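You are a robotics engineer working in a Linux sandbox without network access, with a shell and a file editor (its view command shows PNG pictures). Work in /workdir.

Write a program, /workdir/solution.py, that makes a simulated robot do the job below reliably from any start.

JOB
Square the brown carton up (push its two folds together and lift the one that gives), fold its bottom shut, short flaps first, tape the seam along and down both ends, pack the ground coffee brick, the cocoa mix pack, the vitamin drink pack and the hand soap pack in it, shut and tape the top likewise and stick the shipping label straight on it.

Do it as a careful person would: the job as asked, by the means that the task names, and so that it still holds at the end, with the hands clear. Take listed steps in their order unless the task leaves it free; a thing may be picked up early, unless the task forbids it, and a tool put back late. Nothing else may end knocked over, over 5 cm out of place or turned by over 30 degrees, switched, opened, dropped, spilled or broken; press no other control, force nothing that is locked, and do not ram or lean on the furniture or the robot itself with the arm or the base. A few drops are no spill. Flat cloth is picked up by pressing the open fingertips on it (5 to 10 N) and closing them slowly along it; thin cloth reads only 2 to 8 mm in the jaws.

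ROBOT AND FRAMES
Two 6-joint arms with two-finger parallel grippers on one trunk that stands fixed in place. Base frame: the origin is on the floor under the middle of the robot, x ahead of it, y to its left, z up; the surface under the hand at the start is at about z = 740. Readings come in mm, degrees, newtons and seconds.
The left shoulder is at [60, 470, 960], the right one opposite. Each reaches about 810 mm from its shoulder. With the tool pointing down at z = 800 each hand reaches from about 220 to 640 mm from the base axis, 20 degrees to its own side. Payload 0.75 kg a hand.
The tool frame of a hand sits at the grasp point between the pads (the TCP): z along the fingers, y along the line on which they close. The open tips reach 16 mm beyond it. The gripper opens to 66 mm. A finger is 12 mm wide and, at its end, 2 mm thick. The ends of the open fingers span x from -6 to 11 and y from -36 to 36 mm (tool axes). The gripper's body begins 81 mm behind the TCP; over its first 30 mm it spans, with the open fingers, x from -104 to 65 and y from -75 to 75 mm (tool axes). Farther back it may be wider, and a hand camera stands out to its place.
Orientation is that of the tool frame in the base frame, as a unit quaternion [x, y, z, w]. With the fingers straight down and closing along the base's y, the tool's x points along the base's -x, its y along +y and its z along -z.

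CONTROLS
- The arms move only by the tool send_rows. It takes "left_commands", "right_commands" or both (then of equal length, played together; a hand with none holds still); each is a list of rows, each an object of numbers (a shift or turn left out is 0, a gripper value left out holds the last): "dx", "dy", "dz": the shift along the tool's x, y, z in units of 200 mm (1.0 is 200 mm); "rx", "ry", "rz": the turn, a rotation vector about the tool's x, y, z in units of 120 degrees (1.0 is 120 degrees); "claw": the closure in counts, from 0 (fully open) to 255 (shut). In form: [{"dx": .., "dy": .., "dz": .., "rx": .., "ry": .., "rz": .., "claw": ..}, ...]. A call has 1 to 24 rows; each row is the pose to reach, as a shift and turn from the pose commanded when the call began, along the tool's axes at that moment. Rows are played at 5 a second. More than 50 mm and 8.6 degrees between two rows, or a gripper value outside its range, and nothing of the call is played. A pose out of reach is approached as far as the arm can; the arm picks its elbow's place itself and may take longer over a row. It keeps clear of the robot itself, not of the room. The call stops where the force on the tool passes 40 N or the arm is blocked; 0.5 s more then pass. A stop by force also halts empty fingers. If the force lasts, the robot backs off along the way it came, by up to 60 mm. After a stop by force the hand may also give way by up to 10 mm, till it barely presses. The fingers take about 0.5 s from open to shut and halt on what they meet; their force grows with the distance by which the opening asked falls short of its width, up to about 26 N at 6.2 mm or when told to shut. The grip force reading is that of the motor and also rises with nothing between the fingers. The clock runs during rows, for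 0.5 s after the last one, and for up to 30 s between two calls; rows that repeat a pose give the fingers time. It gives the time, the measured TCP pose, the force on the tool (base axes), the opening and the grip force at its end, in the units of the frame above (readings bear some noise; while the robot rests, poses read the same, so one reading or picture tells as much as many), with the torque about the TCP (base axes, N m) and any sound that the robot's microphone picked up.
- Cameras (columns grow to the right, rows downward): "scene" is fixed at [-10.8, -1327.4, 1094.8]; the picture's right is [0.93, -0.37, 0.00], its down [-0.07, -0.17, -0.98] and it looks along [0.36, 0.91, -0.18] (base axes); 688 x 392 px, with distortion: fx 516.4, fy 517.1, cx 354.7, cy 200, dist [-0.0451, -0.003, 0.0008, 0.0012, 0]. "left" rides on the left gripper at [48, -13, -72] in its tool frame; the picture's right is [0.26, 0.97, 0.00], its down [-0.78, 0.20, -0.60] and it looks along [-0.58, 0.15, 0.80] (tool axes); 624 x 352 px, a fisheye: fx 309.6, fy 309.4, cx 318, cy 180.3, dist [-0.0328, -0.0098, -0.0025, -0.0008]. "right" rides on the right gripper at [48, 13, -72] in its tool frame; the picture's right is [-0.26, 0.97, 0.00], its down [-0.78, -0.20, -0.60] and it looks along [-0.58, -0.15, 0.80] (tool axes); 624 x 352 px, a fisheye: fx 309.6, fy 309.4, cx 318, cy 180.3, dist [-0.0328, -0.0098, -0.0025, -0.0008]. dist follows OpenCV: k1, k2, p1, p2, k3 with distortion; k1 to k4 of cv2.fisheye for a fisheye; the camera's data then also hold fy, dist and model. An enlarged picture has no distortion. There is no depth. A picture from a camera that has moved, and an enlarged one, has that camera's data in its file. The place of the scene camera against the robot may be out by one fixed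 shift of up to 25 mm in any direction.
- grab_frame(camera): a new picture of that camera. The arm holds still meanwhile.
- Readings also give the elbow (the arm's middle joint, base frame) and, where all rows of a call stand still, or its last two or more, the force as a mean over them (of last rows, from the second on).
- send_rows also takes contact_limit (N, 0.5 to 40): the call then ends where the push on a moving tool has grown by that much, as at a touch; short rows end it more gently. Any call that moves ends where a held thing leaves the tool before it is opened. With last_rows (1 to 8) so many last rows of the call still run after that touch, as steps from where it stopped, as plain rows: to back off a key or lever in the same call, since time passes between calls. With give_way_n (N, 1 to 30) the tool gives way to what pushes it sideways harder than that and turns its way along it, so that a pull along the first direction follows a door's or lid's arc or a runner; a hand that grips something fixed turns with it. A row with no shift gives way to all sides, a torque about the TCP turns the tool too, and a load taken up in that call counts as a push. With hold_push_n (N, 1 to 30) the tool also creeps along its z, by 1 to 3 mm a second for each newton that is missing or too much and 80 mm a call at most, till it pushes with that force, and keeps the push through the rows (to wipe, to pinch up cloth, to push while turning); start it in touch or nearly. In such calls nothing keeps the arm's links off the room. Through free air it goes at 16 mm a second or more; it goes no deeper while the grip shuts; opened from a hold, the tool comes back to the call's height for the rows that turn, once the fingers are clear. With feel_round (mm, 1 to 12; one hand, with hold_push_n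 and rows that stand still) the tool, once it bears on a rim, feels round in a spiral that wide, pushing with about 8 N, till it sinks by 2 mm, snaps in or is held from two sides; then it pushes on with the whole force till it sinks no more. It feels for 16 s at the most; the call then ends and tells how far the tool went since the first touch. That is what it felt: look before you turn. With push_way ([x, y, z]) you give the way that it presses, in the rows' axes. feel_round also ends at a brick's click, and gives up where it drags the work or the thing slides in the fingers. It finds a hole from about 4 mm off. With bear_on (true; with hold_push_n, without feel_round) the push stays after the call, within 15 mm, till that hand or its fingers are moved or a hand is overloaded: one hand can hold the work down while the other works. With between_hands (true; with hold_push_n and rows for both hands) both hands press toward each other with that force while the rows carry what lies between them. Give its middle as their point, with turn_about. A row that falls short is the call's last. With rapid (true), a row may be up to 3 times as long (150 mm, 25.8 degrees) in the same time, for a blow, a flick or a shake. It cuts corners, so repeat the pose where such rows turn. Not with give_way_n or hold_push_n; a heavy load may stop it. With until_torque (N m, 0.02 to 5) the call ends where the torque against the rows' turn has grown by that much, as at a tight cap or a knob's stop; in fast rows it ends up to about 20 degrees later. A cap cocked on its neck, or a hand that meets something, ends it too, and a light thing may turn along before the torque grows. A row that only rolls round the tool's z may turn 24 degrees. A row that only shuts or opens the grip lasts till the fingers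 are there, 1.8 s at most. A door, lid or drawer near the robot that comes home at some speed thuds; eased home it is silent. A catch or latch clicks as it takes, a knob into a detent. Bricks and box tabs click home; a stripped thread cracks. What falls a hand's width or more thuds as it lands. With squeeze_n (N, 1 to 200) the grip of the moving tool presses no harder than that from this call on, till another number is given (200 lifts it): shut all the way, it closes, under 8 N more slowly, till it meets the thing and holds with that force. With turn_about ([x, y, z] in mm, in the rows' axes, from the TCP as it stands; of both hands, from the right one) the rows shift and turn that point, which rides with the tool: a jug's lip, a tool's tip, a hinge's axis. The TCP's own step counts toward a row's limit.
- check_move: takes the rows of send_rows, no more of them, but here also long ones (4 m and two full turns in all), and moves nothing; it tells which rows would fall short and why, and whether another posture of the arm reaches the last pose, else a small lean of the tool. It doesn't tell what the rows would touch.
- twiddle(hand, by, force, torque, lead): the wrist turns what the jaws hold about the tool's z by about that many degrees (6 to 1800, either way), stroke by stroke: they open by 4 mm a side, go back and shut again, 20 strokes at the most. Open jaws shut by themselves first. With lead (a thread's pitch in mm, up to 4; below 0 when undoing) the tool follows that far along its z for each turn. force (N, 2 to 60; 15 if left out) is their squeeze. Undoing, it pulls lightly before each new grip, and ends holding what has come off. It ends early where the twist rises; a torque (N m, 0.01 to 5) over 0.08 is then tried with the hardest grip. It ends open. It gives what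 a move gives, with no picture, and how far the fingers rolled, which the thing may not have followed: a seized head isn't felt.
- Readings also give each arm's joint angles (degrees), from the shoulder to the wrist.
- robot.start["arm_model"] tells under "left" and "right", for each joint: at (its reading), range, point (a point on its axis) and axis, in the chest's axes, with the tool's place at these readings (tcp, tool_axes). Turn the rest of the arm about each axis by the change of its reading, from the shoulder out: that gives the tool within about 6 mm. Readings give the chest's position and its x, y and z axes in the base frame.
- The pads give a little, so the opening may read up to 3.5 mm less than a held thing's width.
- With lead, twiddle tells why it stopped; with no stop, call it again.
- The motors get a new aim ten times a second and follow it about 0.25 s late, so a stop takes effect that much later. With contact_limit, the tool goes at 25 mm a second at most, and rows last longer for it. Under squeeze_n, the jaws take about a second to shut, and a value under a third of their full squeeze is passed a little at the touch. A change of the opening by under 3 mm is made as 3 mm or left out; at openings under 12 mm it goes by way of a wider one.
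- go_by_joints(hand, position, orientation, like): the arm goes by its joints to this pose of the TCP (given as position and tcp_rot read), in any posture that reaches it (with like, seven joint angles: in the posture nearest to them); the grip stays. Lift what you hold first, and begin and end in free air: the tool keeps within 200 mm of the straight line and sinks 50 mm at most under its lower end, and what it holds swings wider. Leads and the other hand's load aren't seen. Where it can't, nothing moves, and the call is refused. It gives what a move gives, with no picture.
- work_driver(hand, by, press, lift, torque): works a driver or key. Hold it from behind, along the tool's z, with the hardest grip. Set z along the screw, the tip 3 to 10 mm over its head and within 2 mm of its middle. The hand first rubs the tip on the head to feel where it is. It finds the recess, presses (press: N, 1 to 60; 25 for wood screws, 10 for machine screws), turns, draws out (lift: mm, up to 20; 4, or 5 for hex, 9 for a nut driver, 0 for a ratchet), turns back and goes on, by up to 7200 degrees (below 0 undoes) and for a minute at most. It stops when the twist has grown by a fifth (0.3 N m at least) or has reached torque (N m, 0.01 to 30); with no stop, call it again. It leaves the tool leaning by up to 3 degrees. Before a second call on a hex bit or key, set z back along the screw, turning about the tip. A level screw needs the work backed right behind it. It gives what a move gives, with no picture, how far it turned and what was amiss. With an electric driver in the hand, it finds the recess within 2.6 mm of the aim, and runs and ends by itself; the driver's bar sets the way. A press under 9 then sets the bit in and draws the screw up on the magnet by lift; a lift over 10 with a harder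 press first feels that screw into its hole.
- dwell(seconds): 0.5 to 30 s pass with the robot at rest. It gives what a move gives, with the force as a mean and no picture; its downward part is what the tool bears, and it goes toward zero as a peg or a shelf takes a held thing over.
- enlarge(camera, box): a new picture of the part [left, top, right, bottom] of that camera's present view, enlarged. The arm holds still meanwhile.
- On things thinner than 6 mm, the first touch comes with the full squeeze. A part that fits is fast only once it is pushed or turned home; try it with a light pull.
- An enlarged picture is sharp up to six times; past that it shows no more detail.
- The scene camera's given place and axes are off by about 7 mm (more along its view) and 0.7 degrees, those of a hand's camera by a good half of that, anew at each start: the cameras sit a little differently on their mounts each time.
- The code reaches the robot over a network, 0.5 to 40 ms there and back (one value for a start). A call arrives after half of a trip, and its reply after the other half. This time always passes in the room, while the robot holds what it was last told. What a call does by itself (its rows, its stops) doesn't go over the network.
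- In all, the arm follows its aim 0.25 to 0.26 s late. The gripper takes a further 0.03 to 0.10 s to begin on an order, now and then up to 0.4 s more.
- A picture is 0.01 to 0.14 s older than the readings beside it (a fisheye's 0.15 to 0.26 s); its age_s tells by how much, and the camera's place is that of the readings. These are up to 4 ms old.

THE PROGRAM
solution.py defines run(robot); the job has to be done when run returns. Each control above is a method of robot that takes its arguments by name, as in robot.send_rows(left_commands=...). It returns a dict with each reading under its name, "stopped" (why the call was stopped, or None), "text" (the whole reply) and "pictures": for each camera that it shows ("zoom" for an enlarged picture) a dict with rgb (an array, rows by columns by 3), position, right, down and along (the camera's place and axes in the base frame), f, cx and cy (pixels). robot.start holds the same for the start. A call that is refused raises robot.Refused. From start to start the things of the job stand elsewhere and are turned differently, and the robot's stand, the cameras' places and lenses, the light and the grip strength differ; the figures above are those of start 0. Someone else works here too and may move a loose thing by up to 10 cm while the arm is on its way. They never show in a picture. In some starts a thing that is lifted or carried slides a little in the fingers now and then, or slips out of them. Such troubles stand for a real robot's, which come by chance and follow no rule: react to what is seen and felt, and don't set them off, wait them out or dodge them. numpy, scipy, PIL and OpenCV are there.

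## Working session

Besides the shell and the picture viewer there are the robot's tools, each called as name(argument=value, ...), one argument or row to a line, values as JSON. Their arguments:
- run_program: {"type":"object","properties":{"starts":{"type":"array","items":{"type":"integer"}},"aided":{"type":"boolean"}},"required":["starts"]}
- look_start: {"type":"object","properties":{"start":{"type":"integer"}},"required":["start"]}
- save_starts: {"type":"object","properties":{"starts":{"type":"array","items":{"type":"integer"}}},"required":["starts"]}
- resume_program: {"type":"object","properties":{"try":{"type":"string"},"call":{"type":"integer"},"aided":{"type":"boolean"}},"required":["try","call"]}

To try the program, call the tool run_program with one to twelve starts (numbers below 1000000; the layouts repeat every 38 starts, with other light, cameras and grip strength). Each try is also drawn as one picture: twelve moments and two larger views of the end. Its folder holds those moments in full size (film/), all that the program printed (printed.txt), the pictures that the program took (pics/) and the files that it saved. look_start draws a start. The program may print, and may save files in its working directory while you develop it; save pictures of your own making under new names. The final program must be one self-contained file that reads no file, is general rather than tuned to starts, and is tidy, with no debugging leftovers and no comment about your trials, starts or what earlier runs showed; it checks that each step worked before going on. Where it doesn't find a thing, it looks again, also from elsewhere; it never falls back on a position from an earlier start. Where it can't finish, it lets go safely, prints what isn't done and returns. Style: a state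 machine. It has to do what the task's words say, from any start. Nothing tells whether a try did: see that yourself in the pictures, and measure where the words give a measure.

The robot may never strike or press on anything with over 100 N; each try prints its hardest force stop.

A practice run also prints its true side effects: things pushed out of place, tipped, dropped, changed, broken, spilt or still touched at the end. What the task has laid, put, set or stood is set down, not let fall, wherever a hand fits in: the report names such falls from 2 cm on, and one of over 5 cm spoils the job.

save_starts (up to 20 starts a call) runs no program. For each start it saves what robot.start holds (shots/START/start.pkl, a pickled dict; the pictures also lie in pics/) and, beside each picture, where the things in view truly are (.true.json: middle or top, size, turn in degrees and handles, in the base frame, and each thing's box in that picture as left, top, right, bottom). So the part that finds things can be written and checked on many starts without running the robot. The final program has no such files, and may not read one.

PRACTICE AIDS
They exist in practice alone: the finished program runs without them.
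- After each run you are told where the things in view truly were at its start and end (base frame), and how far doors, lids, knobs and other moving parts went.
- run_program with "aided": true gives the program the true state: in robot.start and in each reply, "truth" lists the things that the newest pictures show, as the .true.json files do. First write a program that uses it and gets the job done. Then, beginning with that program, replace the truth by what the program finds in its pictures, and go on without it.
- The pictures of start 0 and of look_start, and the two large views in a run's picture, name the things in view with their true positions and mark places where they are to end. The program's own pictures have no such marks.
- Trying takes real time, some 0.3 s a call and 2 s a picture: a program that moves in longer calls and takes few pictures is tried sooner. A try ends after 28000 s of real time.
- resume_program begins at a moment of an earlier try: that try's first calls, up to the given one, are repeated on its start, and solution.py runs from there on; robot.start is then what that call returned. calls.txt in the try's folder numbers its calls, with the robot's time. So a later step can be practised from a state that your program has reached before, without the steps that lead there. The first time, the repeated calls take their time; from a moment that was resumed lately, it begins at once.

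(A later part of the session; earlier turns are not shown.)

run_program(
  starts=[125,126,127,128,129,130,131,132,133,134],
  aided=false,
)

```text
start 125: the program ran to its end; ended at 1405 s after 802 calls; force stops 0; side effects: none; picture: runs/139_start125/film.png
truly, at the start (base frame, mm): brown carton middle [358.0, -165.0, 742.0], turned -88.0 degrees; ground coffee brick middle [326.0, 97.0, 760.0], turned -12.0 degrees; brown carton inside top [313.0, -166.0, 818.0], turned -88.0 degrees; cocoa mix pack middle [373.0, 266.0, 758.0], turned -152.0 degrees; vitamin drink pack middle [445.0, 105.0, 755.0], turned -93.0 degrees; hand soap pack middle [567.0, 220.0, 755.0], turned -121.0 degrees; shipping label middle [526.0, 96.0, 815.0], turned -90.0 degrees; brown carton left wall middle [356.0, -130.0, 748.0], turned to 2.0 degrees (shut 90.0, open 0.0); brown carton left bottom flap middle [271.0, -133.0, 748.0], turned to 0.0 degrees (shut 90.0, open 0.0); brown carton front bottom flap middle [269.0, -168.0, 742.0], turned to 0.0 degrees (shut 90.0, open 0.0); brown carton left top flap middle [441.0, -127.0, 748.0], turned to 0.0 degrees (shut 90.0, open 0.0); brown carton front top flap middle [446.0, -162.0, 742.0], turned to 0.0 degrees (shut 90.0, open 0.0); brown carton back wall middle [363.0, -315.0, 751.0], turned to 178.0 degrees (shut 90.0, open 0.0); brown carton back bottom flap middle [274.0, -318.0, 751.0], turned to 0.0 degrees (shut 90.0, open 0.0); brown carton back top flap middle [451.0, -312.0, 751.0], turned to 0.0 degrees (shut 90.0, open 0.0); label feeder middle [552.0, 97.0, 777.0], turned -90.0 degrees
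truly, at the end (base frame, mm): brown carton middle [390.0, -9.0, 792.0], turned -11.0 degrees; shipping label middle [383.0, -46.0, 845.0], turned -100.0 degrees; red tape gun middle [454.0, -538.0, 769.0], turned -29.0 degrees; brown carton back top flap middle [375.0, -124.0, 843.0], turned to 90.0 degrees (shut 90.0, open 0.0); brown carton back wall middle [367.0, -161.0, 792.0], turned to 92.4 degrees (shut 90.0, open 0.0); brown carton right top flap middle [451.0, -100.0, 839.0], turned to 90.0 degrees (shut 90.0, open 0.0); brown carton right wall middle [489.0, -106.0, 792.0], turned to 87.6 degrees (shut 90.0, open 0.0); brown carton left top flap middle [307.0, -70.0, 839.0], turned to 90.0 degrees (shut 90.0, open 0.0); brown carton front top flap middle [383.0, -47.0, 843.0], turned to 90.3 degrees (shut 90.0, open 0.0); label feeder middle [552.0, 97.0, 777.0], turned -90.0 degrees; carton leaflet middle [742.0, -184.0, 873.0], turned -89.0 degrees
truly, parts that move: brown carton left wall turns from 90 (shut) to 0 (open) degrees: 2 at the start, 2 to 135 on the way, 87.6 at the end; brown carton left bottom flap turns from 90 (shut) to 0 (open) degrees: 0 at the start, 0 to 126.7 on the way, 89.7 at the end; brown carton front bottom flap turns from 90 (shut) to 0 (open) degrees: 0 at the start, -55.8 to 90.3 on the way, 90 at the end; brown carton left top flap turns from 90 (shut) to 0 (open) degrees: 0 at the start, 0 to 130 on the way, 90 at the end; brown carton front top flap turns from 90 (shut) to 0 (open) degrees: 0 at the start, -68 to 90.3 on the way, 90.3 at the end; brown carton back wall turns from 90 (shut) to 0 (open) degrees: 178 at the start, 45 to 178 on the way, 92.4 at the end; brown carton back bottom flap turns from 90 (shut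) to 0 (open) degrees: 0 at the start, -55.4 to 90.7 on the way, 90 at the end; brown carton back top flap turns from 90 (shut) to 0 (open) degrees: 0 at the start, -67.6 to 90.6 on the way, 90 at the end
MAKE_ROOM: stopped in row 6 (left hand): the held thing left the tool; the commanded pose is now the measured one
The job is done.

start 126: the program ran to its end; ended at 1390 s after 812 calls; force stops 0; side effects: none; picture: runs/139_start126/film.png
truly, at the start (base frame, mm): brown carton middle [470.0, -85.0, 742.0], turned -90.0 degrees; ground coffee brick middle [385.0, 110.0, 760.0], turned 0.0 degrees; brown carton inside top [425.0, -85.0, 818.0], turned -90.0 degrees; cocoa mix pack middle [438.0, 194.0, 758.0], turned 169.0 degrees; vitamin drink pack middle [494.0, 92.0, 755.0], turned -73.0 degrees; hand soap pack middle [433.0, 276.0, 755.0], turned 1.0 degrees; shipping label middle [595.0, 150.0, 815.0], turned -90.0 degrees; brown carton front bottom flap middle [381.0, -85.0, 742.0], turned to 0.0 degrees (shut 90.0, open 0.0); brown carton left bottom flap middle [385.0, -50.0, 748.0], turned to 0.0 degrees (shut 90.0, open 0.0); brown carton back bottom flap middle [381.0, -235.0, 751.0], turned to 0.0 degrees (shut 90.0, open 0.0); brown carton right bottom flap middle [385.0, -270.0, 744.0], turned to -0.0 degrees (shut 90.0, open 0.0); brown carton left wall middle [470.0, -50.0, 748.0], turned to 2.0 degrees (shut 90.0, open 0.0); brown carton back wall middle [470.0, -235.0, 751.0], turned to 178.0 degrees (shut 90.0, open 0.0); label feeder middle [621.0, 150.0, 777.0], turned -90.0 degrees; brown carton right wall middle [470.0, -270.0, 744.0], turned to 2.0 degrees (shut 90.0, open 0.0); brown carton left top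 flap middle [555.0, -50.0, 748.0], turned to 0.0 degrees (shut 90.0, open 0.0)
truly, at the end (base frame, mm): brown carton middle [410.0, 4.0, 792.0], turned -17.0 degrees; brown carton inside top [387.0, -69.0, 748.0], turned -17.0 degrees; shipping label middle [401.0, -31.0, 845.0], turned -106.0 degrees; red tape gun middle [484.0, -476.0, 769.0], turned 10.0 degrees; brown carton back top flap middle [382.0, -108.0, 843.0], turned to 89.9 degrees (shut 90.0, open 0.0); brown carton back wall middle [371.0, -145.0, 792.0], turned to 92.5 degrees (shut 90.0, open 0.0); brown carton right top flap middle [460.0, -94.0, 839.0], turned to 90.0 degrees (shut 90.0, open 0.0); brown carton right wall middle [497.0, -103.0, 792.0], turned to 87.5 degrees (shut 90.0, open 0.0); brown carton front top flap middle [398.0, -33.0, 843.0], turned to 90.3 degrees (shut 90.0, open 0.0); brown carton left top flap middle [320.0, -47.0, 839.0], turned to 90.0 degrees (shut 90.0, open 0.0); brown carton back bottom flap middle [382.0, -108.0, 742.0], turned to 90.0 degrees (shut 90.0, open 0.0); label feeder middle [621.0, 150.0, 777.0], turned -90.0 degrees
truly, parts that move: brown carton front bottom flap turns from 90 (shut) to 0 (open) degrees: 0 at the start, -54.7 to 90.3 on the way, 90 at the end; brown carton left bottom flap turns from 90 (shut) to 0 (open) degrees: 0 at the start, 0 to 131.1 on the way, 89.7 at the end; brown carton back bottom flap turns from 90 (shut) to 0 (open) degrees: 0 at the start, -54.2 to 90.7 on the way, 90 at the end; brown carton right bottom flap turns from 90 (shut) to 0 (open) degrees: -0 at the start, -0 to 133.3 on the way, 89.7 at the end; brown carton left wall turns from 90 (shut) to 0 (open) degrees: 2 at the start, 2 to 135 on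 the way, 87.5 at the end; brown carton back wall turns from 90 (shut) to 0 (open) degrees: 178 at the start, 45 to 178 on the way, 92.5 at the end; brown carton right wall turns from 90 (shut) to 0 (open) degrees: 2 at the start, 2 to 135 on the way, 87.5 at the end; brown carton left top flap turns from 90 (shut) to 0 (open) degrees: 0 at the start, 0 to 134.7 on the way, 90 at the end
TURN_OVER: the left arm is not where it was sent
The job is done.

start 127: the program ran to its end; ended at 1405 s after 801 calls; force stops 0; side effects: none; picture: runs/139_start127/film.png
truly, at the start (base frame, mm): brown carton middle [380.0, -203.0, 742.0], turned 23.0 degrees; ground coffee brick middle [338.0, 23.0, 760.0], turned 2.0 degrees; brown carton inside top [398.0, -244.0, 818.0], turned 23.0 degrees; cocoa mix pack middle [322.0, 152.0, 758.0], turned -155.0 degrees; vitamin drink pack middle [494.0, 144.0, 755.0], turned 96.0 degrees; hand soap pack middle [437.0, 304.0, 755.0], turned -178.0 degrees; shipping label middle [603.0, 86.0, 815.0], turned -110.0 degrees; brown carton left top flap middle [315.0, -138.0, 748.0], turned to 0.0 degrees (shut 90.0, open 0.0); brown carton front top flap middle [346.0, -121.0, 742.0], turned to 0.0 degrees (shut 90.0, open 0.0); brown carton left wall middle [348.0, -217.0, 748.0], turned to 2.0 degrees (shut 90.0, open 0.0); brown carton left bottom flap middle [381.0, -295.0, 748.0], turned to 0.0 degrees (shut 90.0, open 0.0); brown carton back top flap middle [484.0, -63.0, 751.0], turned to 0.0 degrees (shut 90.0, open 0.0); brown carton front bottom flap middle [415.0, -285.0, 742.0], turned to 0.0 degrees (shut 90.0, open 0.0); brown carton back wall middle [518.0, -144.0, 751.0], turned to 178.0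 degrees (shut 90.0, open 0.0); brown carton back bottom flap middle [553.0, -226.0, 751.0], turned to 0.0 degrees (shut 90.0, open 0.0); brown carton right bottom flap middle [584.0, -209.0, 744.0], turned to -0.0 degrees (shut 90.0, open 0.0)
truly, at the end (base frame, mm): brown carton middle [400.0, 7.0, 792.0], turned -17.0 degrees; brown carton inside top [377.0, -66.0, 748.0], turned -17.0 degrees; shipping label middle [391.0, -27.0, 845.0], turned -108.0 degrees; red tape gun middle [532.0, -481.0, 769.0], turned 11.0 degrees; brown carton back top flap middle [372.0, -105.0, 843.0], turned to 89.9 degrees (shut 90.0, open 0.0); brown carton back wall middle [360.0, -141.0, 792.0], turned to 92.5 degrees (shut 90.0, open 0.0); brown carton right top flap middle [450.0, -91.0, 839.0], turned to 90.0 degrees (shut 90.0, open 0.0); brown carton right wall middle [487.0, -101.0, 792.0], turned to 87.5 degrees (shut 90.0, open 0.0); brown carton front top flap middle [389.0, -29.0, 843.0], turned to 90.3 degrees (shut 90.0, open 0.0); brown carton back bottom flap middle [372.0, -105.0, 742.0], turned to 90.0 degrees (shut 90.0, open 0.0)
truly, parts that move: brown carton left top flap turns from 90 (shut) to 0 (open) degrees: 0 at the start, 0 to 129.9 on the way, 90 at the end; brown carton front top flap turns from 90 (shut) to 0 (open) degrees: 0 at the start, -71.7 to 90.3 on the way, 90.3 at the end; brown carton left wall turns from 90 (shut) to 0 (open) degrees: 2 at the start, 2 to 135 on the way, 87.5 at the end; brown carton left bottom flap turns from 90 (shut) to 0 (open) degrees: 0 at the start, 0 to 132.2 on the way, 89.7 at the end; brown carton back top flap turns from 90 (shut) to 0 (open) degrees: 0 at the start, -72.6 to 90.3 on the way, 89.9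 at the end; brown carton front bottom flap turns from 90 (shut) to 0 (open) degrees: 0 at the start, -53.6 to 90.3 on the way, 90 at the end; brown carton back wall turns from 90 (shut) to 0 (open) degrees: 178 at the start, 45 to 178 on the way, 92.5 at the end; brown carton back bottom flap turns from 90 (shut) to 0 (open) degrees: 0 at the start, -53.4 to 90.7 on the way, 90 at the end
MAKE_ROOM: stopped in row 6 (left hand): the held thing left the tool; the commanded pose is now the measured one
The job is done.

start 128: the program ran to its end; ended at 1278 s after 712 calls; force stops 0; side effects: none; picture: runs/139_start128/film.png
truly, at the start (base frame, mm): brown carton middle [338.0, -68.0, 742.0], turned -85.0 degrees; ground coffee brick middle [367.0, 167.0, 760.0], turned -177.0 degrees; brown carton inside top [294.0, -72.0, 818.0], turned -85.0 degrees; cocoa mix pack middle [313.0, 273.0, 758.0], turned 100.0 degrees; vitamin drink pack middle [449.0, 264.0, 755.0], turned -8.0 degrees; hand soap pack middle [510.0, 396.0, 755.0], turned -66.0 degrees; shipping label middle [575.0, 182.0, 815.0], turned -101.0 degrees; brown carton left wall middle [335.0, -33.0, 748.0], turned to 2.0 degrees (shut 90.0, open 0.0); label feeder middle [600.0, 177.0, 777.0], turned -101.0 degrees; brown carton left top flap middle [419.0, -25.0, 748.0], turned to 0.0 degrees (shut 90.0, open 0.0); brown carton left bottom flap middle [250.0, -41.0, 748.0], turned to 0.0 degrees (shut 90.0, open 0.0); brown carton front top flap middle [426.0, -60.0, 742.0], turned to 0.0 degrees (shut 90.0, open 0.0); brown carton front bottom flap middle [250.0, -76.0, 742.0], turned to 0.0 degrees (shut 90.0, open 0.0); brown carton back wall middle [352.0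, -217.0, 751.0], turned to 178.0 degrees (shut 90.0, open 0.0); brown carton back top flap middle [440.0, -209.0, 751.0], turned to 0.0 degrees (shut 90.0, open 0.0); brown carton back bottom flap middle [263.0, -225.0, 751.0], turned to 0.0 degrees (shut 90.0, open 0.0)
truly, at the end (base frame, mm): brown carton middle [386.0, 12.0, 792.0], turned -15.0 degrees; brown carton inside top [367.0, -63.0, 748.0], turned -15.0 degrees; shipping label middle [376.0, -25.0, 845.0], turned -104.0 degrees; red tape gun middle [487.0, -462.0, 769.0], turned 12.0 degrees; brown carton back top flap middle [363.0, -102.0, 843.0], turned to 89.8 degrees (shut 90.0, open 0.0); brown carton back wall middle [353.0, -139.0, 792.0], turned to 92.4 degrees (shut 90.0, open 0.0); brown carton right top flap middle [440.0, -84.0, 839.0], turned to 90.0 degrees (shut 90.0, open 0.0); brown carton right wall middle [478.0, -92.0, 792.0], turned to 87.6 degrees (shut 90.0, open 0.0); label feeder middle [600.0, 177.0, 777.0], turned -101.0 degrees; brown carton front top flap middle [376.0, -25.0, 843.0], turned to 90.3 degrees (shut 90.0, open 0.0); brown carton left top flap middle [299.0, -44.0, 839.0], turned to 90.0 degrees (shut 90.0, open 0.0)
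truly, parts that move: brown carton left wall turns from 90 (shut) to 0 (open) degrees: 2 at the start, 2 to 135 on the way, 87.6 at the end; brown carton left top flap turns from 90 (shut) to 0 (open) degrees: 0 at the start, 0 to 127.4 on the way, 90 at the end; brown carton left bottom flap turns from 90 (shut) to 0 (open) degrees: 0 at the start, 0 to 133 on the way, 89.7 at the end; brown carton front top flap turns from 90 (shut) to 0 (open) degrees: 0 at the start, -67.9 to 90.3 on the way, 90.3 at the end; brown carton front bottom flap turns from 90 (shut) to 0 (open) degrees: 0 at the start, -68.1 to 90.3 on the way, 90 at the end; brown carton back wall turns from 90 (shut) to 0 (open) degrees: 178 at the start, 45 to 178 on the way, 92.4 at the end; brown carton back top flap turns from 90 (shut) to 0 (open) degrees: 0 at the start, -68.1 to 90.3 on the way, 89.8 at the end; brown carton back bottom flap turns from 90 (shut) to 0 (open) degrees: 0 at the start, -67.5 to 90.7 on the way, 90 at the end
The job is done.

start 129: the program ran to its end; ended at 1451 s after 842 calls; force stops 0; side effects: none; picture: runs/139_start129/film.png
truly, at the start (base frame, mm): brown carton middle [529.0, -160.0, 742.0], turned -93.0 degrees; ground coffee brick middle [378.0, 73.0, 760.0], turned -82.0 degrees; brown carton inside top [485.0, -157.0, 818.0], turned -93.0 degrees; cocoa mix pack middle [357.0, 206.0, 758.0], turned 74.0 degrees; vitamin drink pack middle [534.0, 32.0, 755.0], turned 45.0 degrees; hand soap pack middle [517.0, 145.0, 755.0], turned -134.0 degrees; shipping label middle [656.0, 88.0, 815.0], turned -113.0 degrees; brown carton front bottom flap middle [441.0, -155.0, 742.0], turned to 0.0 degrees (shut 90.0,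 open 0.0); brown carton left bottom flap middle [446.0, -120.0, 748.0], turned to 0.0 degrees (shut 90.0, open 0.0); brown carton back bottom flap middle [433.0, -305.0, 751.0], turned to 0.0 degrees (shut 90.0, open 0.0); brown carton left wall middle [531.0, -125.0, 748.0], turned to 2.0 degrees (shut 90.0, open 0.0); brown carton back wall middle [521.0, -309.0, 751.0], turned to 178.0 degrees (shut 90.0, open 0.0); brown carton left top flap middle [616.0, -129.0, 748.0], turned to 0.0 degrees (shut 90.0, open 0.0); brown carton front top flap middle [618.0, -164.0, 742.0], turned to 0.0 degrees (shut 90.0, open 0.0); brown carton back top flap middle [610.0, -314.0, 751.0], turned to 0.0 degrees (shut 90.0, open 0.0); label feeder middle [680.0, 78.0, 777.0], turned -113.0 degrees
truly, at the end (base frame, mm): brown carton middle [406.0, 9.0, 792.0], turned -16.0 degrees; shipping label middle [395.0, -26.0, 845.0], turned -105.0 degrees; red tape gun middle [574.0, -500.0, 769.0], turned 10.0 degrees; brown carton back top flap middle [380.0, -103.0, 843.0], turned to 89.8 degrees (shut 90.0, open 0.0); brown carton back wall middle [369.0, -140.0, 792.0], turned to 92.4 degrees (shut 90.0, open 0.0); brown carton right top flap middle [458.0, -87.0, 839.0], turned to 90.0 degrees (shut 90.0, open 0.0); brown carton right wall middle [495.0, -96.0, 792.0], turned to 87.6 degrees (shut 90.0, open 0.0); brown carton front top flap middle [395.0, -27.0, 843.0], turned to 90.3 degrees (shut 90.0, open 0.0); brown carton left top flap middle [317.0, -44.0, 839.0], turned to 90.0 degrees (shut 90.0, open 0.0)
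truly, parts that move: brown carton front bottom flap turns from 90 (shut) to 0 (open) degrees: 0 at the start, -54.7 to 90.3 on the way, 90 at the end; brown carton left bottom flap turns from 90 (shut) to 0 (open) degrees: 0 at the start, 0 to 129.9 on the way, 89.7 at the end; brown carton back bottom flap turns from 90 (shut) to 0 (open) degrees: 0 at the start, -53.8 to 90.6 on the way, 90 at the end; brown carton left wall turns from 90 (shut) to 0 (open) degrees: 2 at the start, 2 to 135 on the way, 87.6 at the end; brown carton back wall turns from 90 (shut) to 0 (open) degrees: 178 at the start, 45 to 178 on the way, 92.4 at the end; brown carton left top flap turns from 90 (shut) to 0 (open) degrees: 0 at the start, 0 to 129.7 on the way, 90 at the end; brown carton front top flap turns from 90 (shut) to 0 (open) degrees: 0 at the start, -58.8 to 90.3 on the way, 90.3 at the end; brown carton back top flap turns from 90 (shut) to 0 (open) degrees: 0 at the start, -59.5 to 90.5 on the way, 89.8 at the end
FETCH_PACK: stopped in row 6 (left hand): the held thing left the tool; the commanded pose is now the measured one
The job is done.

start 130: the program ran to its end; ended at 1370 s after 784 calls; force stops 0; side effects: none; picture: runs/139_start130/film.png
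truly, at the start (base frame, mm): brown carton middle [382.0, -60.0, 742.0], turned -104.0 degrees; ground coffee brick middle [313.0, 179.0, 760.0], turned -39.0 degrees; brown carton inside top [339.0, -50.0, 818.0], turned -104.0 degrees; cocoa mix pack middle [402.0, 303.0, 758.0], turned 110.0 degrees; vitamin drink pack middle [446.0, 150.0, 755.0], turned -83.0 degrees; hand soap pack middle [546.0, 369.0, 755.0], turned -124.0 degrees; shipping label middle [545.0, 171.0, 815.0], turned -108.0 degrees; brown carton left wall middle [390.0, -26.0, 748.0], turned to 2.0 degrees (shut 90.0, open 0.0); brown carton left bottom flap middle [308.0, -6.0, 748.0], turned to 0.0 degrees (shut 90.0, open 0.0); brown carton front bottom flap middle [296.0, -39.0, 742.0], turned to 0.0 degrees (shut 90.0, open 0.0); brown carton left top flap middle [473.0, -47.0, 748.0], turned to 0.0 degrees (shut 90.0, open 0.0); brown carton front top flap middle [468.0, -82.0, 742.0], turned to 0.0 degrees (shut 90.0, open 0.0); brown carton back wall middle [346.0, -206.0, 751.0], turned to 178.0 degrees (shut 90.0, open 0.0); brown carton back bottom flap middle [260.0, -184.0, 751.0], turned to 0.0 degrees (shut 90.0, open 0.0); brown carton back top flap middle [432.0, -227.0, 751.0], turned to 0.0 degrees (shut 90.0, open 0.0); brown carton right wall middle [337.0, -240.0, 744.0], turned to 2.0 degrees (shut 90.0, open 0.0)
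truly, at the end (base frame, mm): brown carton middle [386.0, 0.0, 792.0], turned -9.0 degrees; shipping label middle [380.0, -37.0, 845.0], turned -98.0 degrees; red tape gun middle [534.0, -420.0, 769.0], turned -8.0 degrees; brown carton back top flap middle [373.0, -115.0, 843.0], turned to 89.9 degrees (shut 90.0, open 0.0); brown carton back wall middle [367.0, -153.0, 792.0], turned to 92.4 degrees (shut 90.0, open 0.0); brown carton right top flap middle [449.0, -90.0, 839.0], turned to 90.0 degrees (shut 90.0, open 0.0); label feeder middle [569.0, 163.0, 777.0], turned -108.0 degrees; brown carton right wall middle [487.0, -95.0, 792.0], turned to 87.6 degrees (shut 90.0, open 0.0); brown carton left top flap middle [304.0, -63.0, 839.0], turned to 90.0 degrees (shut 90.0, open 0.0); brown carton front top flap middle [379.0, -38.0, 843.0], turned to 90.3 degrees (shut 90.0, open 0.0); brown carton back bottom flap middle [373.0, -115.0, 742.0], turned to 90.0 degrees (shut 90.0, open 0.0)
truly, parts that move: brown carton left wall turns from 90 (shut) to 0 (open) degrees: 2 at the start, 2 to 135 on the way, 87.6 at the end; brown carton left bottom flap turns from 90 (shut) to 0 (open) degrees: 0 at the start, 0 to 131.9 on the way, 89.7 at the end; brown carton front bottom flap turns from 90 (shut) to 0 (open) degrees: 0 at the start, -54.8 to 90.3 on the way, 90 at the end; brown carton left top flap turns from 90 (shut) to 0 (open) degrees: 0 at the start, 0 to 127.1 on the way, 90 at the end; brown carton front top flap turns from 90 (shut) to 0 (open) degrees: 0 at the start, -67 to 90.3 on the way, 90.3 at the end; brown carton back wall turns from 90 (shut) to 0 (open) degrees: 178 at the start, 45 to 178 on the way, 92.4 at the end; brown carton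 back bottom flap turns from 90 (shut) to 0 (open) degrees: 0 at the start, -55.2 to 90.7 on the way, 90 at the end; brown carton back top flap turns from 90 (shut) to 0 (open) degrees: 0 at the start, -68 to 90.5 on the way, 89.9 at the end
The job is done.

start 131: the program ran to its end; ended at 551 s after 340 calls; force stops 0; side effects: none; picture: runs/139_start131/film.png
truly, at the start (base frame, mm): brown carton middle [404.0, -144.0, 742.0], turned -105.0 degrees; ground coffee brick middle [481.0, 189.0, 760.0], turned -108.0 degrees; brown carton inside top [361.0, -133.0, 818.0], turned -105.0 degrees; cocoa mix pack middle [291.0, 173.0, 758.0], turned 89.0 degrees; vitamin drink pack middle [412.0, 71.0, 755.0], turned 70.0 degrees; hand soap pack middle [387.0, 225.0, 755.0], turned -101.0 degrees; shipping label middle [611.0, 62.0, 815.0], turned -56.0 degrees; brown carton left wall middle [413.0, -110.0, 748.0], turned to 2.0 degrees (shut 90.0, open 0.0); brown carton left bottom flap middle [331.0, -89.0, 748.0], turned to 0.0 degrees (shut 90.0, open 0.0); brown carton front bottom flap middle [318.0, -122.0, 742.0], turned to 0.0 degrees (shut 90.0, open 0.0); brown carton back wall middle [366.0, -289.0, 751.0], turned to 178.0 degrees (shut 90.0, open 0.0); brown carton left top flap middle [495.0, -132.0, 748.0], turned to 0.0 degrees (shut 90.0, open 0.0); brown carton front top flap middle [490.0, -167.0, 742.0], turned to 0.0 degrees (shut 90.0, open 0.0); brown carton back bottom flap middle [280.0, -266.0, 751.0], turned to 0.0 degrees (shut 90.0, open 0.0); brown carton back top flap middle [452.0, -312.0, 751.0], turned to 0.0 degrees (shut 90.0, open 0.0); brown carton right bottom flap middle [275.0, -301.0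, 744.0], turned to -0.0 degrees (shut 90.0, open 0.0)
truly, at the end (base frame, mm): brown carton middle [395.0, 1.0, 866.0], turned 165.0 degrees; ground coffee brick middle [557.0, 373.0, 760.0], turned -180.0 degrees; brown carton inside top [374.0, -73.0, 911.0], turned 165.0 degrees; cocoa mix pack middle [540.0, 268.0, 758.0], turned 150.0 degrees; vitamin drink pack middle [422.0, 402.0, 755.0], turned -179.0 degrees; hand soap pack middle [316.0, 404.0, 755.0], turned 0.0 degrees; shipping label middle [611.0, 62.0, 815.0], turned -56.0 degrees; brown carton back bottom flap middle [342.0, -165.0, 949.0], turned to -32.3 degrees (shut 90.0, open 0.0); brown carton back wall middle [347.0, -145.0, 866.0], turned to 92.6 degrees (shut 90.0, open 0.0); brown carton left bottom flap middle [445.0, -91.0, 927.0], turned to 69.3 degrees (shut 90.0, open 0.0); red tape gun middle [509.0, -557.0, 769.0], turned 21.0 degrees; brown carton left wall middle [479.0, -102.0, 866.0], turned to 87.4 degrees (shut 90.0, open 0.0); brown carton back top flap middle [348.0, -145.0, 778.0], turned to 0.8 degrees (shut 90.0, open 0.0); brown carton front bottom flap middle [400.0, 21.0, 949.0], turned to -32.3 degrees (shut 90.0, open 0.0); brown carton right bottom flap middle [263.0, -42.0, 951.0], turned to -0.0 degrees (shut 90.0, open 0.0); brown carton left top flap middle [479.0, -102.0, 782.0], turned to 0.0 degrees (shut 90.0, open 0.0)
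truly, parts that move: brown carton left wall turns from 90 (shut) to 0 (open) degrees: 2 at the start, 2 to 135 on the way, 87.4 at the end; brown carton left bottom flap turns from 90 (shut) to 0 (open) degrees: 0 at the start, 0 to 134.5 on the way, 69.3 at the end; brown carton front bottom flap turns from 90 (shut) to 0 (open) degrees: 0 at the start, -54.7 to 0.1 on the way, -32.3 at the end; brown carton back wall turns from 90 (shut) to 0 (open) degrees: 178 at the start, 45 to 178 on the way, 92.6 at the end; brown carton left top flap turns from 90 (shut) to 0 (open) degrees: 0 at the start, 0 to 0 on the way, 0 at the end; brown carton front top flap turns from 90 (shut) to 0 (open) degrees: 0 at the start, 0 to 1.5 on the way, 0.5 at the end; brown carton back bottom flap turns from 90 (shut) to 0 (open) degrees: 0 at the start, -53.9 to 1.2 on the way, -32.3 at the end; brown carton back top flap turns from 90 (shut) to 0 (open) degrees: 0 at the start, -1.7 to 1 on the way, 0.8 at the end
FOLD_SHORT_FLAPS: the right hand has no flap in its jaws
FOLD_SHORT_FLAPS: the right hand has no flap in its jaws
FOLD_SHORT_FLAPS: the right hand has no flap in its jaws
FOLD_SHORT_FLAPS: the right hand has no flap in its jaws
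FOLD_SHORT_FLAPS: the right hand has no flap in its jaws
Not done: taping the bottom, packing the ground coffee brick, packing the cocoa mix pack, packing the vitamin drink pack, packing the hand soap pack, taping the top, sticking the label on

start 132: the program ran to its end; ended at 1382 s after 785 calls; force stops 0; side effects: none; picture: runs/139_start132/film.png
truly, at the start (base frame, mm): brown carton middle [420.0, -135.0, 742.0], turned -90.0 degrees; ground coffee brick middle [335.0, 60.0, 760.0], turned 0.0 degrees; brown carton inside top [375.0, -135.0, 818.0], turned -90.0 degrees; cocoa mix pack middle [321.0, 220.0, 758.0], turned 137.0 degrees; vitamin drink pack middle [428.0, 107.0, 755.0], turned -84.0 degrees; hand soap pack middle [451.0, 198.0, 755.0], turned 174.0 degrees; shipping label middle [545.0, 100.0, 815.0], turned -90.0 degrees; brown carton left bottom flap middle [335.0, -100.0, 748.0], turned to 0.0 degrees (shut 90.0, open 0.0); brown carton front bottom flap middle [331.0, -135.0, 742.0], turned to 0.0 degrees (shut 90.0, open 0.0); brown carton left wall middle [420.0, -100.0, 748.0], turned to 2.0 degrees (shut 90.0, open 0.0); brown carton back bottom flap middle [331.0, -285.0, 751.0], turned to 0.0 degrees (shut 90.0, open 0.0); brown carton back wall middle [420.0, -285.0, 751.0], turned to 178.0 degrees (shut 90.0, open 0.0); brown carton left top flap middle [505.0, -100.0, 748.0], turned to 0.0 degrees (shut 90.0, open 0.0); brown carton front top flap middle [509.0, -135.0, 742.0], turned to 0.0 degrees (shut 90.0, open 0.0); label feeder middle [571.0, 100.0, 777.0], turned -90.0 degrees; brown carton back top flap middle [509.0, -285.0, 751.0], turned to 0.0 degrees (shut 90.0, open 0.0)
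truly, at the end (base frame, mm): brown carton middle [392.0, -11.0, 792.0], turned -16.0 degrees; shipping label middle [384.0, -47.0, 845.0], turned -106.0 degrees; red tape gun middle [434.0, -526.0, 769.0], turned 11.0 degrees; brown carton back top flap middle [365.0, -124.0, 843.0], turned to 89.9 degrees (shut 90.0, open 0.0); brown carton right top flap middle [444.0, -108.0, 839.0], turned to 90.0 degrees (shut 90.0, open 0.0); brown carton back wall middle [355.0, -160.0, 792.0], turned to 92.4 degrees (shut 90.0, open 0.0); brown carton right wall middle [481.0, -117.0, 792.0], turned to 87.6 degrees (shut 90.0, open 0.0); brown carton front top flap middle [381.0, -48.0, 843.0], turned to 90.3 degrees (shut 90.0, open 0.0); brown carton left top flap middle [303.0, -64.0, 839.0], turned to 90.0 degrees (shut 90.0, open 0.0); brown carton back bottom flap middle [365.0, -124.0, 742.0], turned to 90.0 degrees (shut 90.0, open 0.0); label feeder middle [571.0, 100.0, 777.0], turned -90.0 degrees
truly, parts that move: brown carton left bottom flap turns from 90 (shut) to 0 (open) degrees: 0 at the start, 0 to 136.3 on the way, 89.7 at the end; brown carton front bottom flap turns from 90 (shut) to 0 (open) degrees: 0 at the start, -67.4 to 90.3 on the way, 90 at the end; brown carton left wall turns from 90 (shut) to 0 (open) degrees: 2 at the start, 2 to 135.1 on the way, 87.6 at the end; brown carton back bottom flap turns from 90 (shut) to 0 (open) degrees: 0 at the start, -66.4 to 90.7 on the way, 90 at the end; brown carton back wall turns from 90 (shut) to 0 (open) degrees: 178 at the start, 45 to 178 on the way, 92.4 at the end; brown carton left top flap turns from 90 (shut) to 0 (open) degrees: 0 at the start, 0 to 132.9 on the way, 90 at the end; brown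 carton front top flap turns from 90 (shut) to 0 (open) degrees: 0 at the start, -94.5 to 90.3 on the way, 90.3 at the end; brown carton back top flap turns from 90 (shut) to 0 (open) degrees: 0 at the start, -58.9 to 90.5 on the way, 89.9 at the end
The job is done.

start 133: the program ran to its end; ended at 1407 s after 808 calls; force stops 0; side effects: none; picture: runs/139_start133/film.png
truly, at the start (base frame, mm): brown carton middle [470.0, -85.0, 742.0], turned -90.0 degrees; ground coffee brick middle [341.0, 121.0, 760.0], turned 0.0 degrees; brown carton inside top [425.0, -85.0, 818.0], turned -90.0 degrees; cocoa mix pack middle [356.0, 246.0, 758.0], turned -80.0 degrees; vitamin drink pack middle [490.0, 235.0, 755.0], turned 71.0 degrees; hand soap pack middle [603.0, 275.0, 755.0], turned -60.0 degrees; shipping label middle [595.0, 150.0, 815.0], turned -90.0 degrees; brown carton left bottom flap middle [385.0, -50.0, 748.0], turned to 0.0 degrees (shut 90.0, open 0.0); brown carton front bottom flap middle [381.0, -85.0, 742.0], turned to 0.0 degrees (shut 90.0, open 0.0); brown carton left wall middle [470.0, -50.0, 748.0], turned to 2.0 degrees (shut 90.0, open 0.0); brown carton back bottom flap middle [381.0, -235.0, 751.0], turned to 0.0 degrees (shut 90.0, open 0.0); label feeder middle [621.0, 150.0, 777.0], turned -90.0 degrees; brown carton back wall middle [470.0, -235.0, 751.0], turned to 178.0 degrees (shut 90.0, open 0.0); brown carton left top flap middle [555.0, -50.0, 748.0], turned to 0.0 degrees (shut 90.0, open 0.0); brown carton front top flap middle [559.0, -85.0, 742.0], turned to 0.0 degrees (shut 90.0, open 0.0); brown carton back top flap middle [559.0, -235.0, 751.0], turned to 0.0 degrees (shut 90.0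, open 0.0)
truly, at the end (base frame, mm): brown carton middle [406.0, 17.0, 792.0], turned -16.0 degrees; brown carton inside top [385.0, -56.0, 748.0], turned -16.0 degrees; shipping label middle [396.0, -18.0, 845.0], turned -106.0 degrees; red tape gun middle [483.0, -475.0, 769.0], turned 10.0 degrees; brown carton back top flap middle [380.0, -95.0, 843.0], turned to 89.8 degrees (shut 90.0, open 0.0); brown carton back wall middle [369.0, -132.0, 792.0], turned to 92.4 degrees (shut 90.0, open 0.0); brown carton right top flap middle [458.0, -79.0, 839.0], turned to 90.0 degrees (shut 90.0, open 0.0); brown carton right wall middle [495.0, -89.0, 792.0], turned to 87.6 degrees (shut 90.0, open 0.0); brown carton front top flap middle [396.0, -19.0, 843.0], turned to 90.3 degrees (shut 90.0, open 0.0); brown carton left top flap middle [317.0, -35.0, 839.0], turned to 90.0 degrees (shut 90.0, open 0.0); label feeder middle [621.0, 150.0, 777.0], turned -90.0 degrees; brown carton back bottom flap middle [380.0, -95.0, 742.0], turned to 90.0 degrees (shut 90.0, open 0.0)
truly, parts that move: brown carton left bottom flap turns from 90 (shut) to 0 (open) degrees: 0 at the start, 0 to 132.7 on the way, 89.7 at the end; brown carton front bottom flap turns from 90 (shut) to 0 (open) degrees: 0 at the start, -55.1 to 90.3 on the way, 90 at the end; brown carton left wall turns from 90 (shut) to 0 (open) degrees: 2 at the start, 2 to 135 on the way, 87.6 at the end; brown carton back bottom flap turns from 90 (shut) to 0 (open) degrees: 0 at the start, -54.3 to 90.7 on the way, 90 at the end; brown carton back wall turns from 90 (shut) to 0 (open) degrees: 178 at the start, 45 to 178 on the way, 92.4 at the end; brown carton left top flap turns from 90 (shut) to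 0 (open) degrees: 0 at the start, 0 to 130.5 on the way, 90 at the end; brown carton front top flap turns from 90 (shut) to 0 (open) degrees: 0 at the start, -63 to 90.3 on the way, 90.3 at the end; brown carton back top flap turns from 90 (shut) to 0 (open) degrees: 0 at the start, -63.3 to 90.5 on the way, 89.8 at the end
MAKE_ROOM: stopped in row 6 (left hand): the held thing left the tool; the commanded pose is now the measured one
FETCH_PACK: stopped in row 6 (left hand): the held thing left the tool; the commanded pose is now the measured one
The job is done.

start 134: the program ran to its end; ended at 1408 s after 807 calls; force stops 0; side effects: none; picture: runs/139_start134/film.png
truly, at the start (base frame, mm): brown carton middle [492.0, -124.0, 742.0], turned -113.0 degrees; ground coffee brick middle [313.0, 37.0, 760.0], turned 11.0 degrees; brown carton inside top [451.0, -107.0, 818.0], turned -113.0 degrees; cocoa mix pack middle [310.0, 165.0, 758.0], turned 158.0 degrees; vitamin drink pack middle [445.0, 70.0, 755.0], turned -90.0 degrees; hand soap pack middle [462.0, 176.0, 755.0], turned 81.0 degrees; shipping label middle [562.0, 102.0, 815.0], turned -77.0 degrees; label feeder middle [587.0, 107.0, 777.0], turned -77.0 degrees; brown carton left bottom flap middle [427.0, -59.0, 748.0], turned to 0.0 degrees (shut 90.0, open 0.0); brown carton front bottom flap middle [410.0, -89.0, 742.0], turned to 0.0 degrees (shut 90.0, open 0.0); brown carton back bottom flap middle [352.0, -228.0, 751.0], turned to 0.0 degrees (shut 90.0, open 0.0); brown carton left wall middle [506.0, -91.0, 748.0], turned to 2.0 degrees (shut 90.0, open 0.0); brown carton right bottom flap middle [342.0, -262.0, 744.0], turned to -0.0 degrees (shut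 90.0, open 0.0); brown carton back wall middle [434.0, -262.0, 751.0], turned to 178.0 degrees (shut 90.0, open 0.0); brown carton left top flap middle [584.0, -124.0, 748.0], turned to 0.0 degrees (shut 90.0, open 0.0); brown carton front top flap middle [574.0, -158.0, 742.0], turned to 0.0 degrees (shut 90.0, open 0.0)
truly, at the end (base frame, mm): brown carton middle [411.0, -59.0, 792.0], turned -20.0 degrees; brown carton inside top [385.0, -131.0, 748.0], turned -20.0 degrees; shipping label middle [400.0, -94.0, 846.0], turned -109.0 degrees; brown carton back top flap middle [378.0, -170.0, 843.0], turned to 89.9 degrees (shut 90.0, open 0.0); brown carton right top flap middle [457.0, -159.0, 839.0], turned to 90.0 degrees (shut 90.0, open 0.0); brown carton back wall middle [365.0, -205.0, 792.0], turned to 92.4 degrees (shut 90.0, open 0.0); red tape gun middle [538.0, -505.0, 769.0], turned 33.0 degrees; brown carton right wall middle [493.0, -170.0, 792.0], turned to 87.6 degrees (shut 90.0, open 0.0); brown carton front top flap middle [398.0, -95.0, 843.0], turned to 90.3 degrees (shut 90.0, open 0.0); brown carton left top flap middle [319.0, -106.0, 839.0], turned to 90.0 degrees (shut 90.0, open 0.0); brown carton left wall middle [283.0, -94.0, 792.0], turned to 87.6 degrees (shut 90.0, open 0.0); brown carton front bottom flap middle [398.0, -95.0, 742.0], turned to 90.0 degrees (shut 90.0, open 0.0); label feeder middle [587.0, 107.0, 777.0], turned -77.0 degrees
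truly, parts that move: brown carton left bottom flap turns from 90 (shut) to 0 (open) degrees: 0 at the start, 0 to 134.7 on the way, 89.7 at the end; brown carton front bottom flap turns from 90 (shut) to 0 (open) degrees: 0 at the start, -66.2 to 90.3 on the way, 90 at the end; brown carton back bottom flap turns from 90 (shut) to 0 (open) degrees: 0 at the start, -66.9 to 90.7 on the way, 90 at the end; brown carton left wall turns from 90 (shut) to 0 (open) degrees: 2 at the start, 2 to 135 on the way, 87.6 at the end; brown carton right bottom flap turns from 90 (shut) to 0 (open) degrees: -0 at the start, -0 to 133.1 on the way, 89.7 at the end; brown carton back wall turns from 90 (shut) to 0 (open) degrees: 178 at the start, 45 to 178 on the way, 92.4 at the end; brown carton left top flap turns from 90 (shut) to 0 (open) degrees: 0 at the start, 0 to 136.4 on the way, 90 at the end; brown carton front top flap turns from 90 (shut) to 0 (open) degrees: 0 at the start, -72.3 to 90.3 on the way, 90.3 at the end
The job is done.
```

```bash
cd /workdir && sed -n 296,365p src/h_skills.py && ls runs/139_start131 runs/139_start131/pics | head -30 && ls runs/139_start131/pics | wc -l
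```

```text
        rig.settle(*SIDES)
        rig.move({side: way[0] for side, way in ways.items()}, 12)
        self.pinch({side: way[1] for side, way in ways.items()})
        rig.move({side: way[2:] for side, way in ways.items()}, 12)
        carton.values = np.r_[stages[-1].values[:Carton.LEFT_FLAP], -35, -35]
        rig.stay(SIDES, 3, dict.fromkeys(SIDES, 40))
        self.withdraw(SIDES, 55, 0)

    def fold_short(self, flap):
        """Bends a short flap inward in the jaws, then presses it well past level so that it stays low."""
        rig, carton, arm = self.rig, self.carton, self.rig[RIGHT]
        first = max(carton.values[flap], 8)
        start = short_flap_pinch(carton, flap, carton.values[flap])
        bends = [short_flap_pinch(carton, flap, angle) for angle in np.linspace(first, 60, 4)]
        stages = np.array([(60, 57, 13), (60, 54, 13), (62, 49, 17), (66, 43, 23), (71, 37, 30),  # angle, lean, jaws
                           (77, 31, 37), (83, 25, 43), (89, 19, 47), (95, 14, 50), (102, 10, 50),
                           (110, 7, 50), (117, 5, 50), (124, 5, 50), (124, 5, 50)])
        presses = [short_flap_press(carton, flap, *stage) for stage in stages]
        leaves = [shift(short_flap_press(carton, flap, bend, 5, 50), up * Z) for bend, up in ((100, 10), (90, 105))]
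        self.approach(RIGHT, [[backed(start, 45), start] + bends + presses], 60)
        rig.move({RIGHT: start}, 12)
        self.pinch({RIGHT: bends[0]})
        rig.move({RIGHT: bends[1:]}, 8)
        arm.exert(-3 * Z, END)
        rig.play({RIGHT: arm.follow(presses, arm.goal_q)}, {RIGHT: list(stages[:, 2])})
        arm.exert()
        rig.move({RIGHT: leaves}, 15)
        carton.values[flap] = 75

    def fold_long(self, side):
        """Pushes a long flap down from outside, and keeps it down."""
        rig, carton, flap = self.rig, self.carton, Carton.LONG_FLAP[side]
        outward = SIGN[side] * carton.mouth()[:3, 1]
        way = [long_flap_push(carton, side, angle) for angle in np.linspace(carton.values[flap] - 6, 90, 9)]
        self.approach(side, [[shift(way[0], 30 * outward)] + way], SHUT)
        rig.move({side: way[:-3]}, 8)
        rig[side].exert(-4 * Z - 3 * outward, END)
        rig.move({side: way[-3:-1]}, 6)
        rig[side].exert(-9 * Z, END)
        rig.move({side: way[-1]}, 5)
        print("   lag", side, rig[side].lag().round()) #DEV
        if rig[side].lag()[2] > 14:
            raise Trouble(f"the {side} long flap does not go down")
        carton.values[flap] = 90

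    def hold_shorts(self):
        rig, carton = self.rig, self.carton
        way = self.approach(LEFT, [short_flaps_hold(carton)], OPEN)
        rig.move({LEFT: way[1]}, 14)
        for force, M in ((4, way[2]), (8, way[3])):
            rig[LEFT].exert(-force * Z, END)
            rig.move({LEFT: M}, 6)
        carton.values[[Carton.FAR, Carton.NEAR]] = 95

    def span_seam(self):
        """The left hand holds both long flaps down."""
        rig, carton = self.rig, self.carton
        way = self.approach(LEFT, [[seam_span(carton, height) for height in (75, 55, 3)]], OPEN)
        rig.move({LEFT: way[1]}, 12)
        rig[LEFT].exert(-14 * Z, END)
        rig.move({LEFT: way[2]}, 7)
        print("   lag span", rig[LEFT].lag().round()) #DEV
        if rig[LEFT].lag()[2] > 12:
            raise Trouble("the long flaps do not go down")
        carton.values[Carton.FAR:] = 90

    def leave_flap(self, side):
        self.rig[side].exert()
        aside = (15 if side == LEFT else -70) * self.carton.mouth()[:3, 1]
        self.rig.move({side: shift(self.rig[side].goal(), aside + 75 * Z)}, 14)
runs/139_start131:
calls.txt
film
film.png
pics
printed.txt
solution.py

runs/139_start131/pics:
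000_left.json
000_left.png
000_right.json
000_right.png
000_scene.json
000_scene.png
006_left.json
006_left.png
007_right.json
007_right.png
011_left.json
011_left.png
012_right.json
012_right.png
016_left.json
016_left.png
017_right.json
017_right.png
020_left.json
020_left.png
021_right.json
124
```

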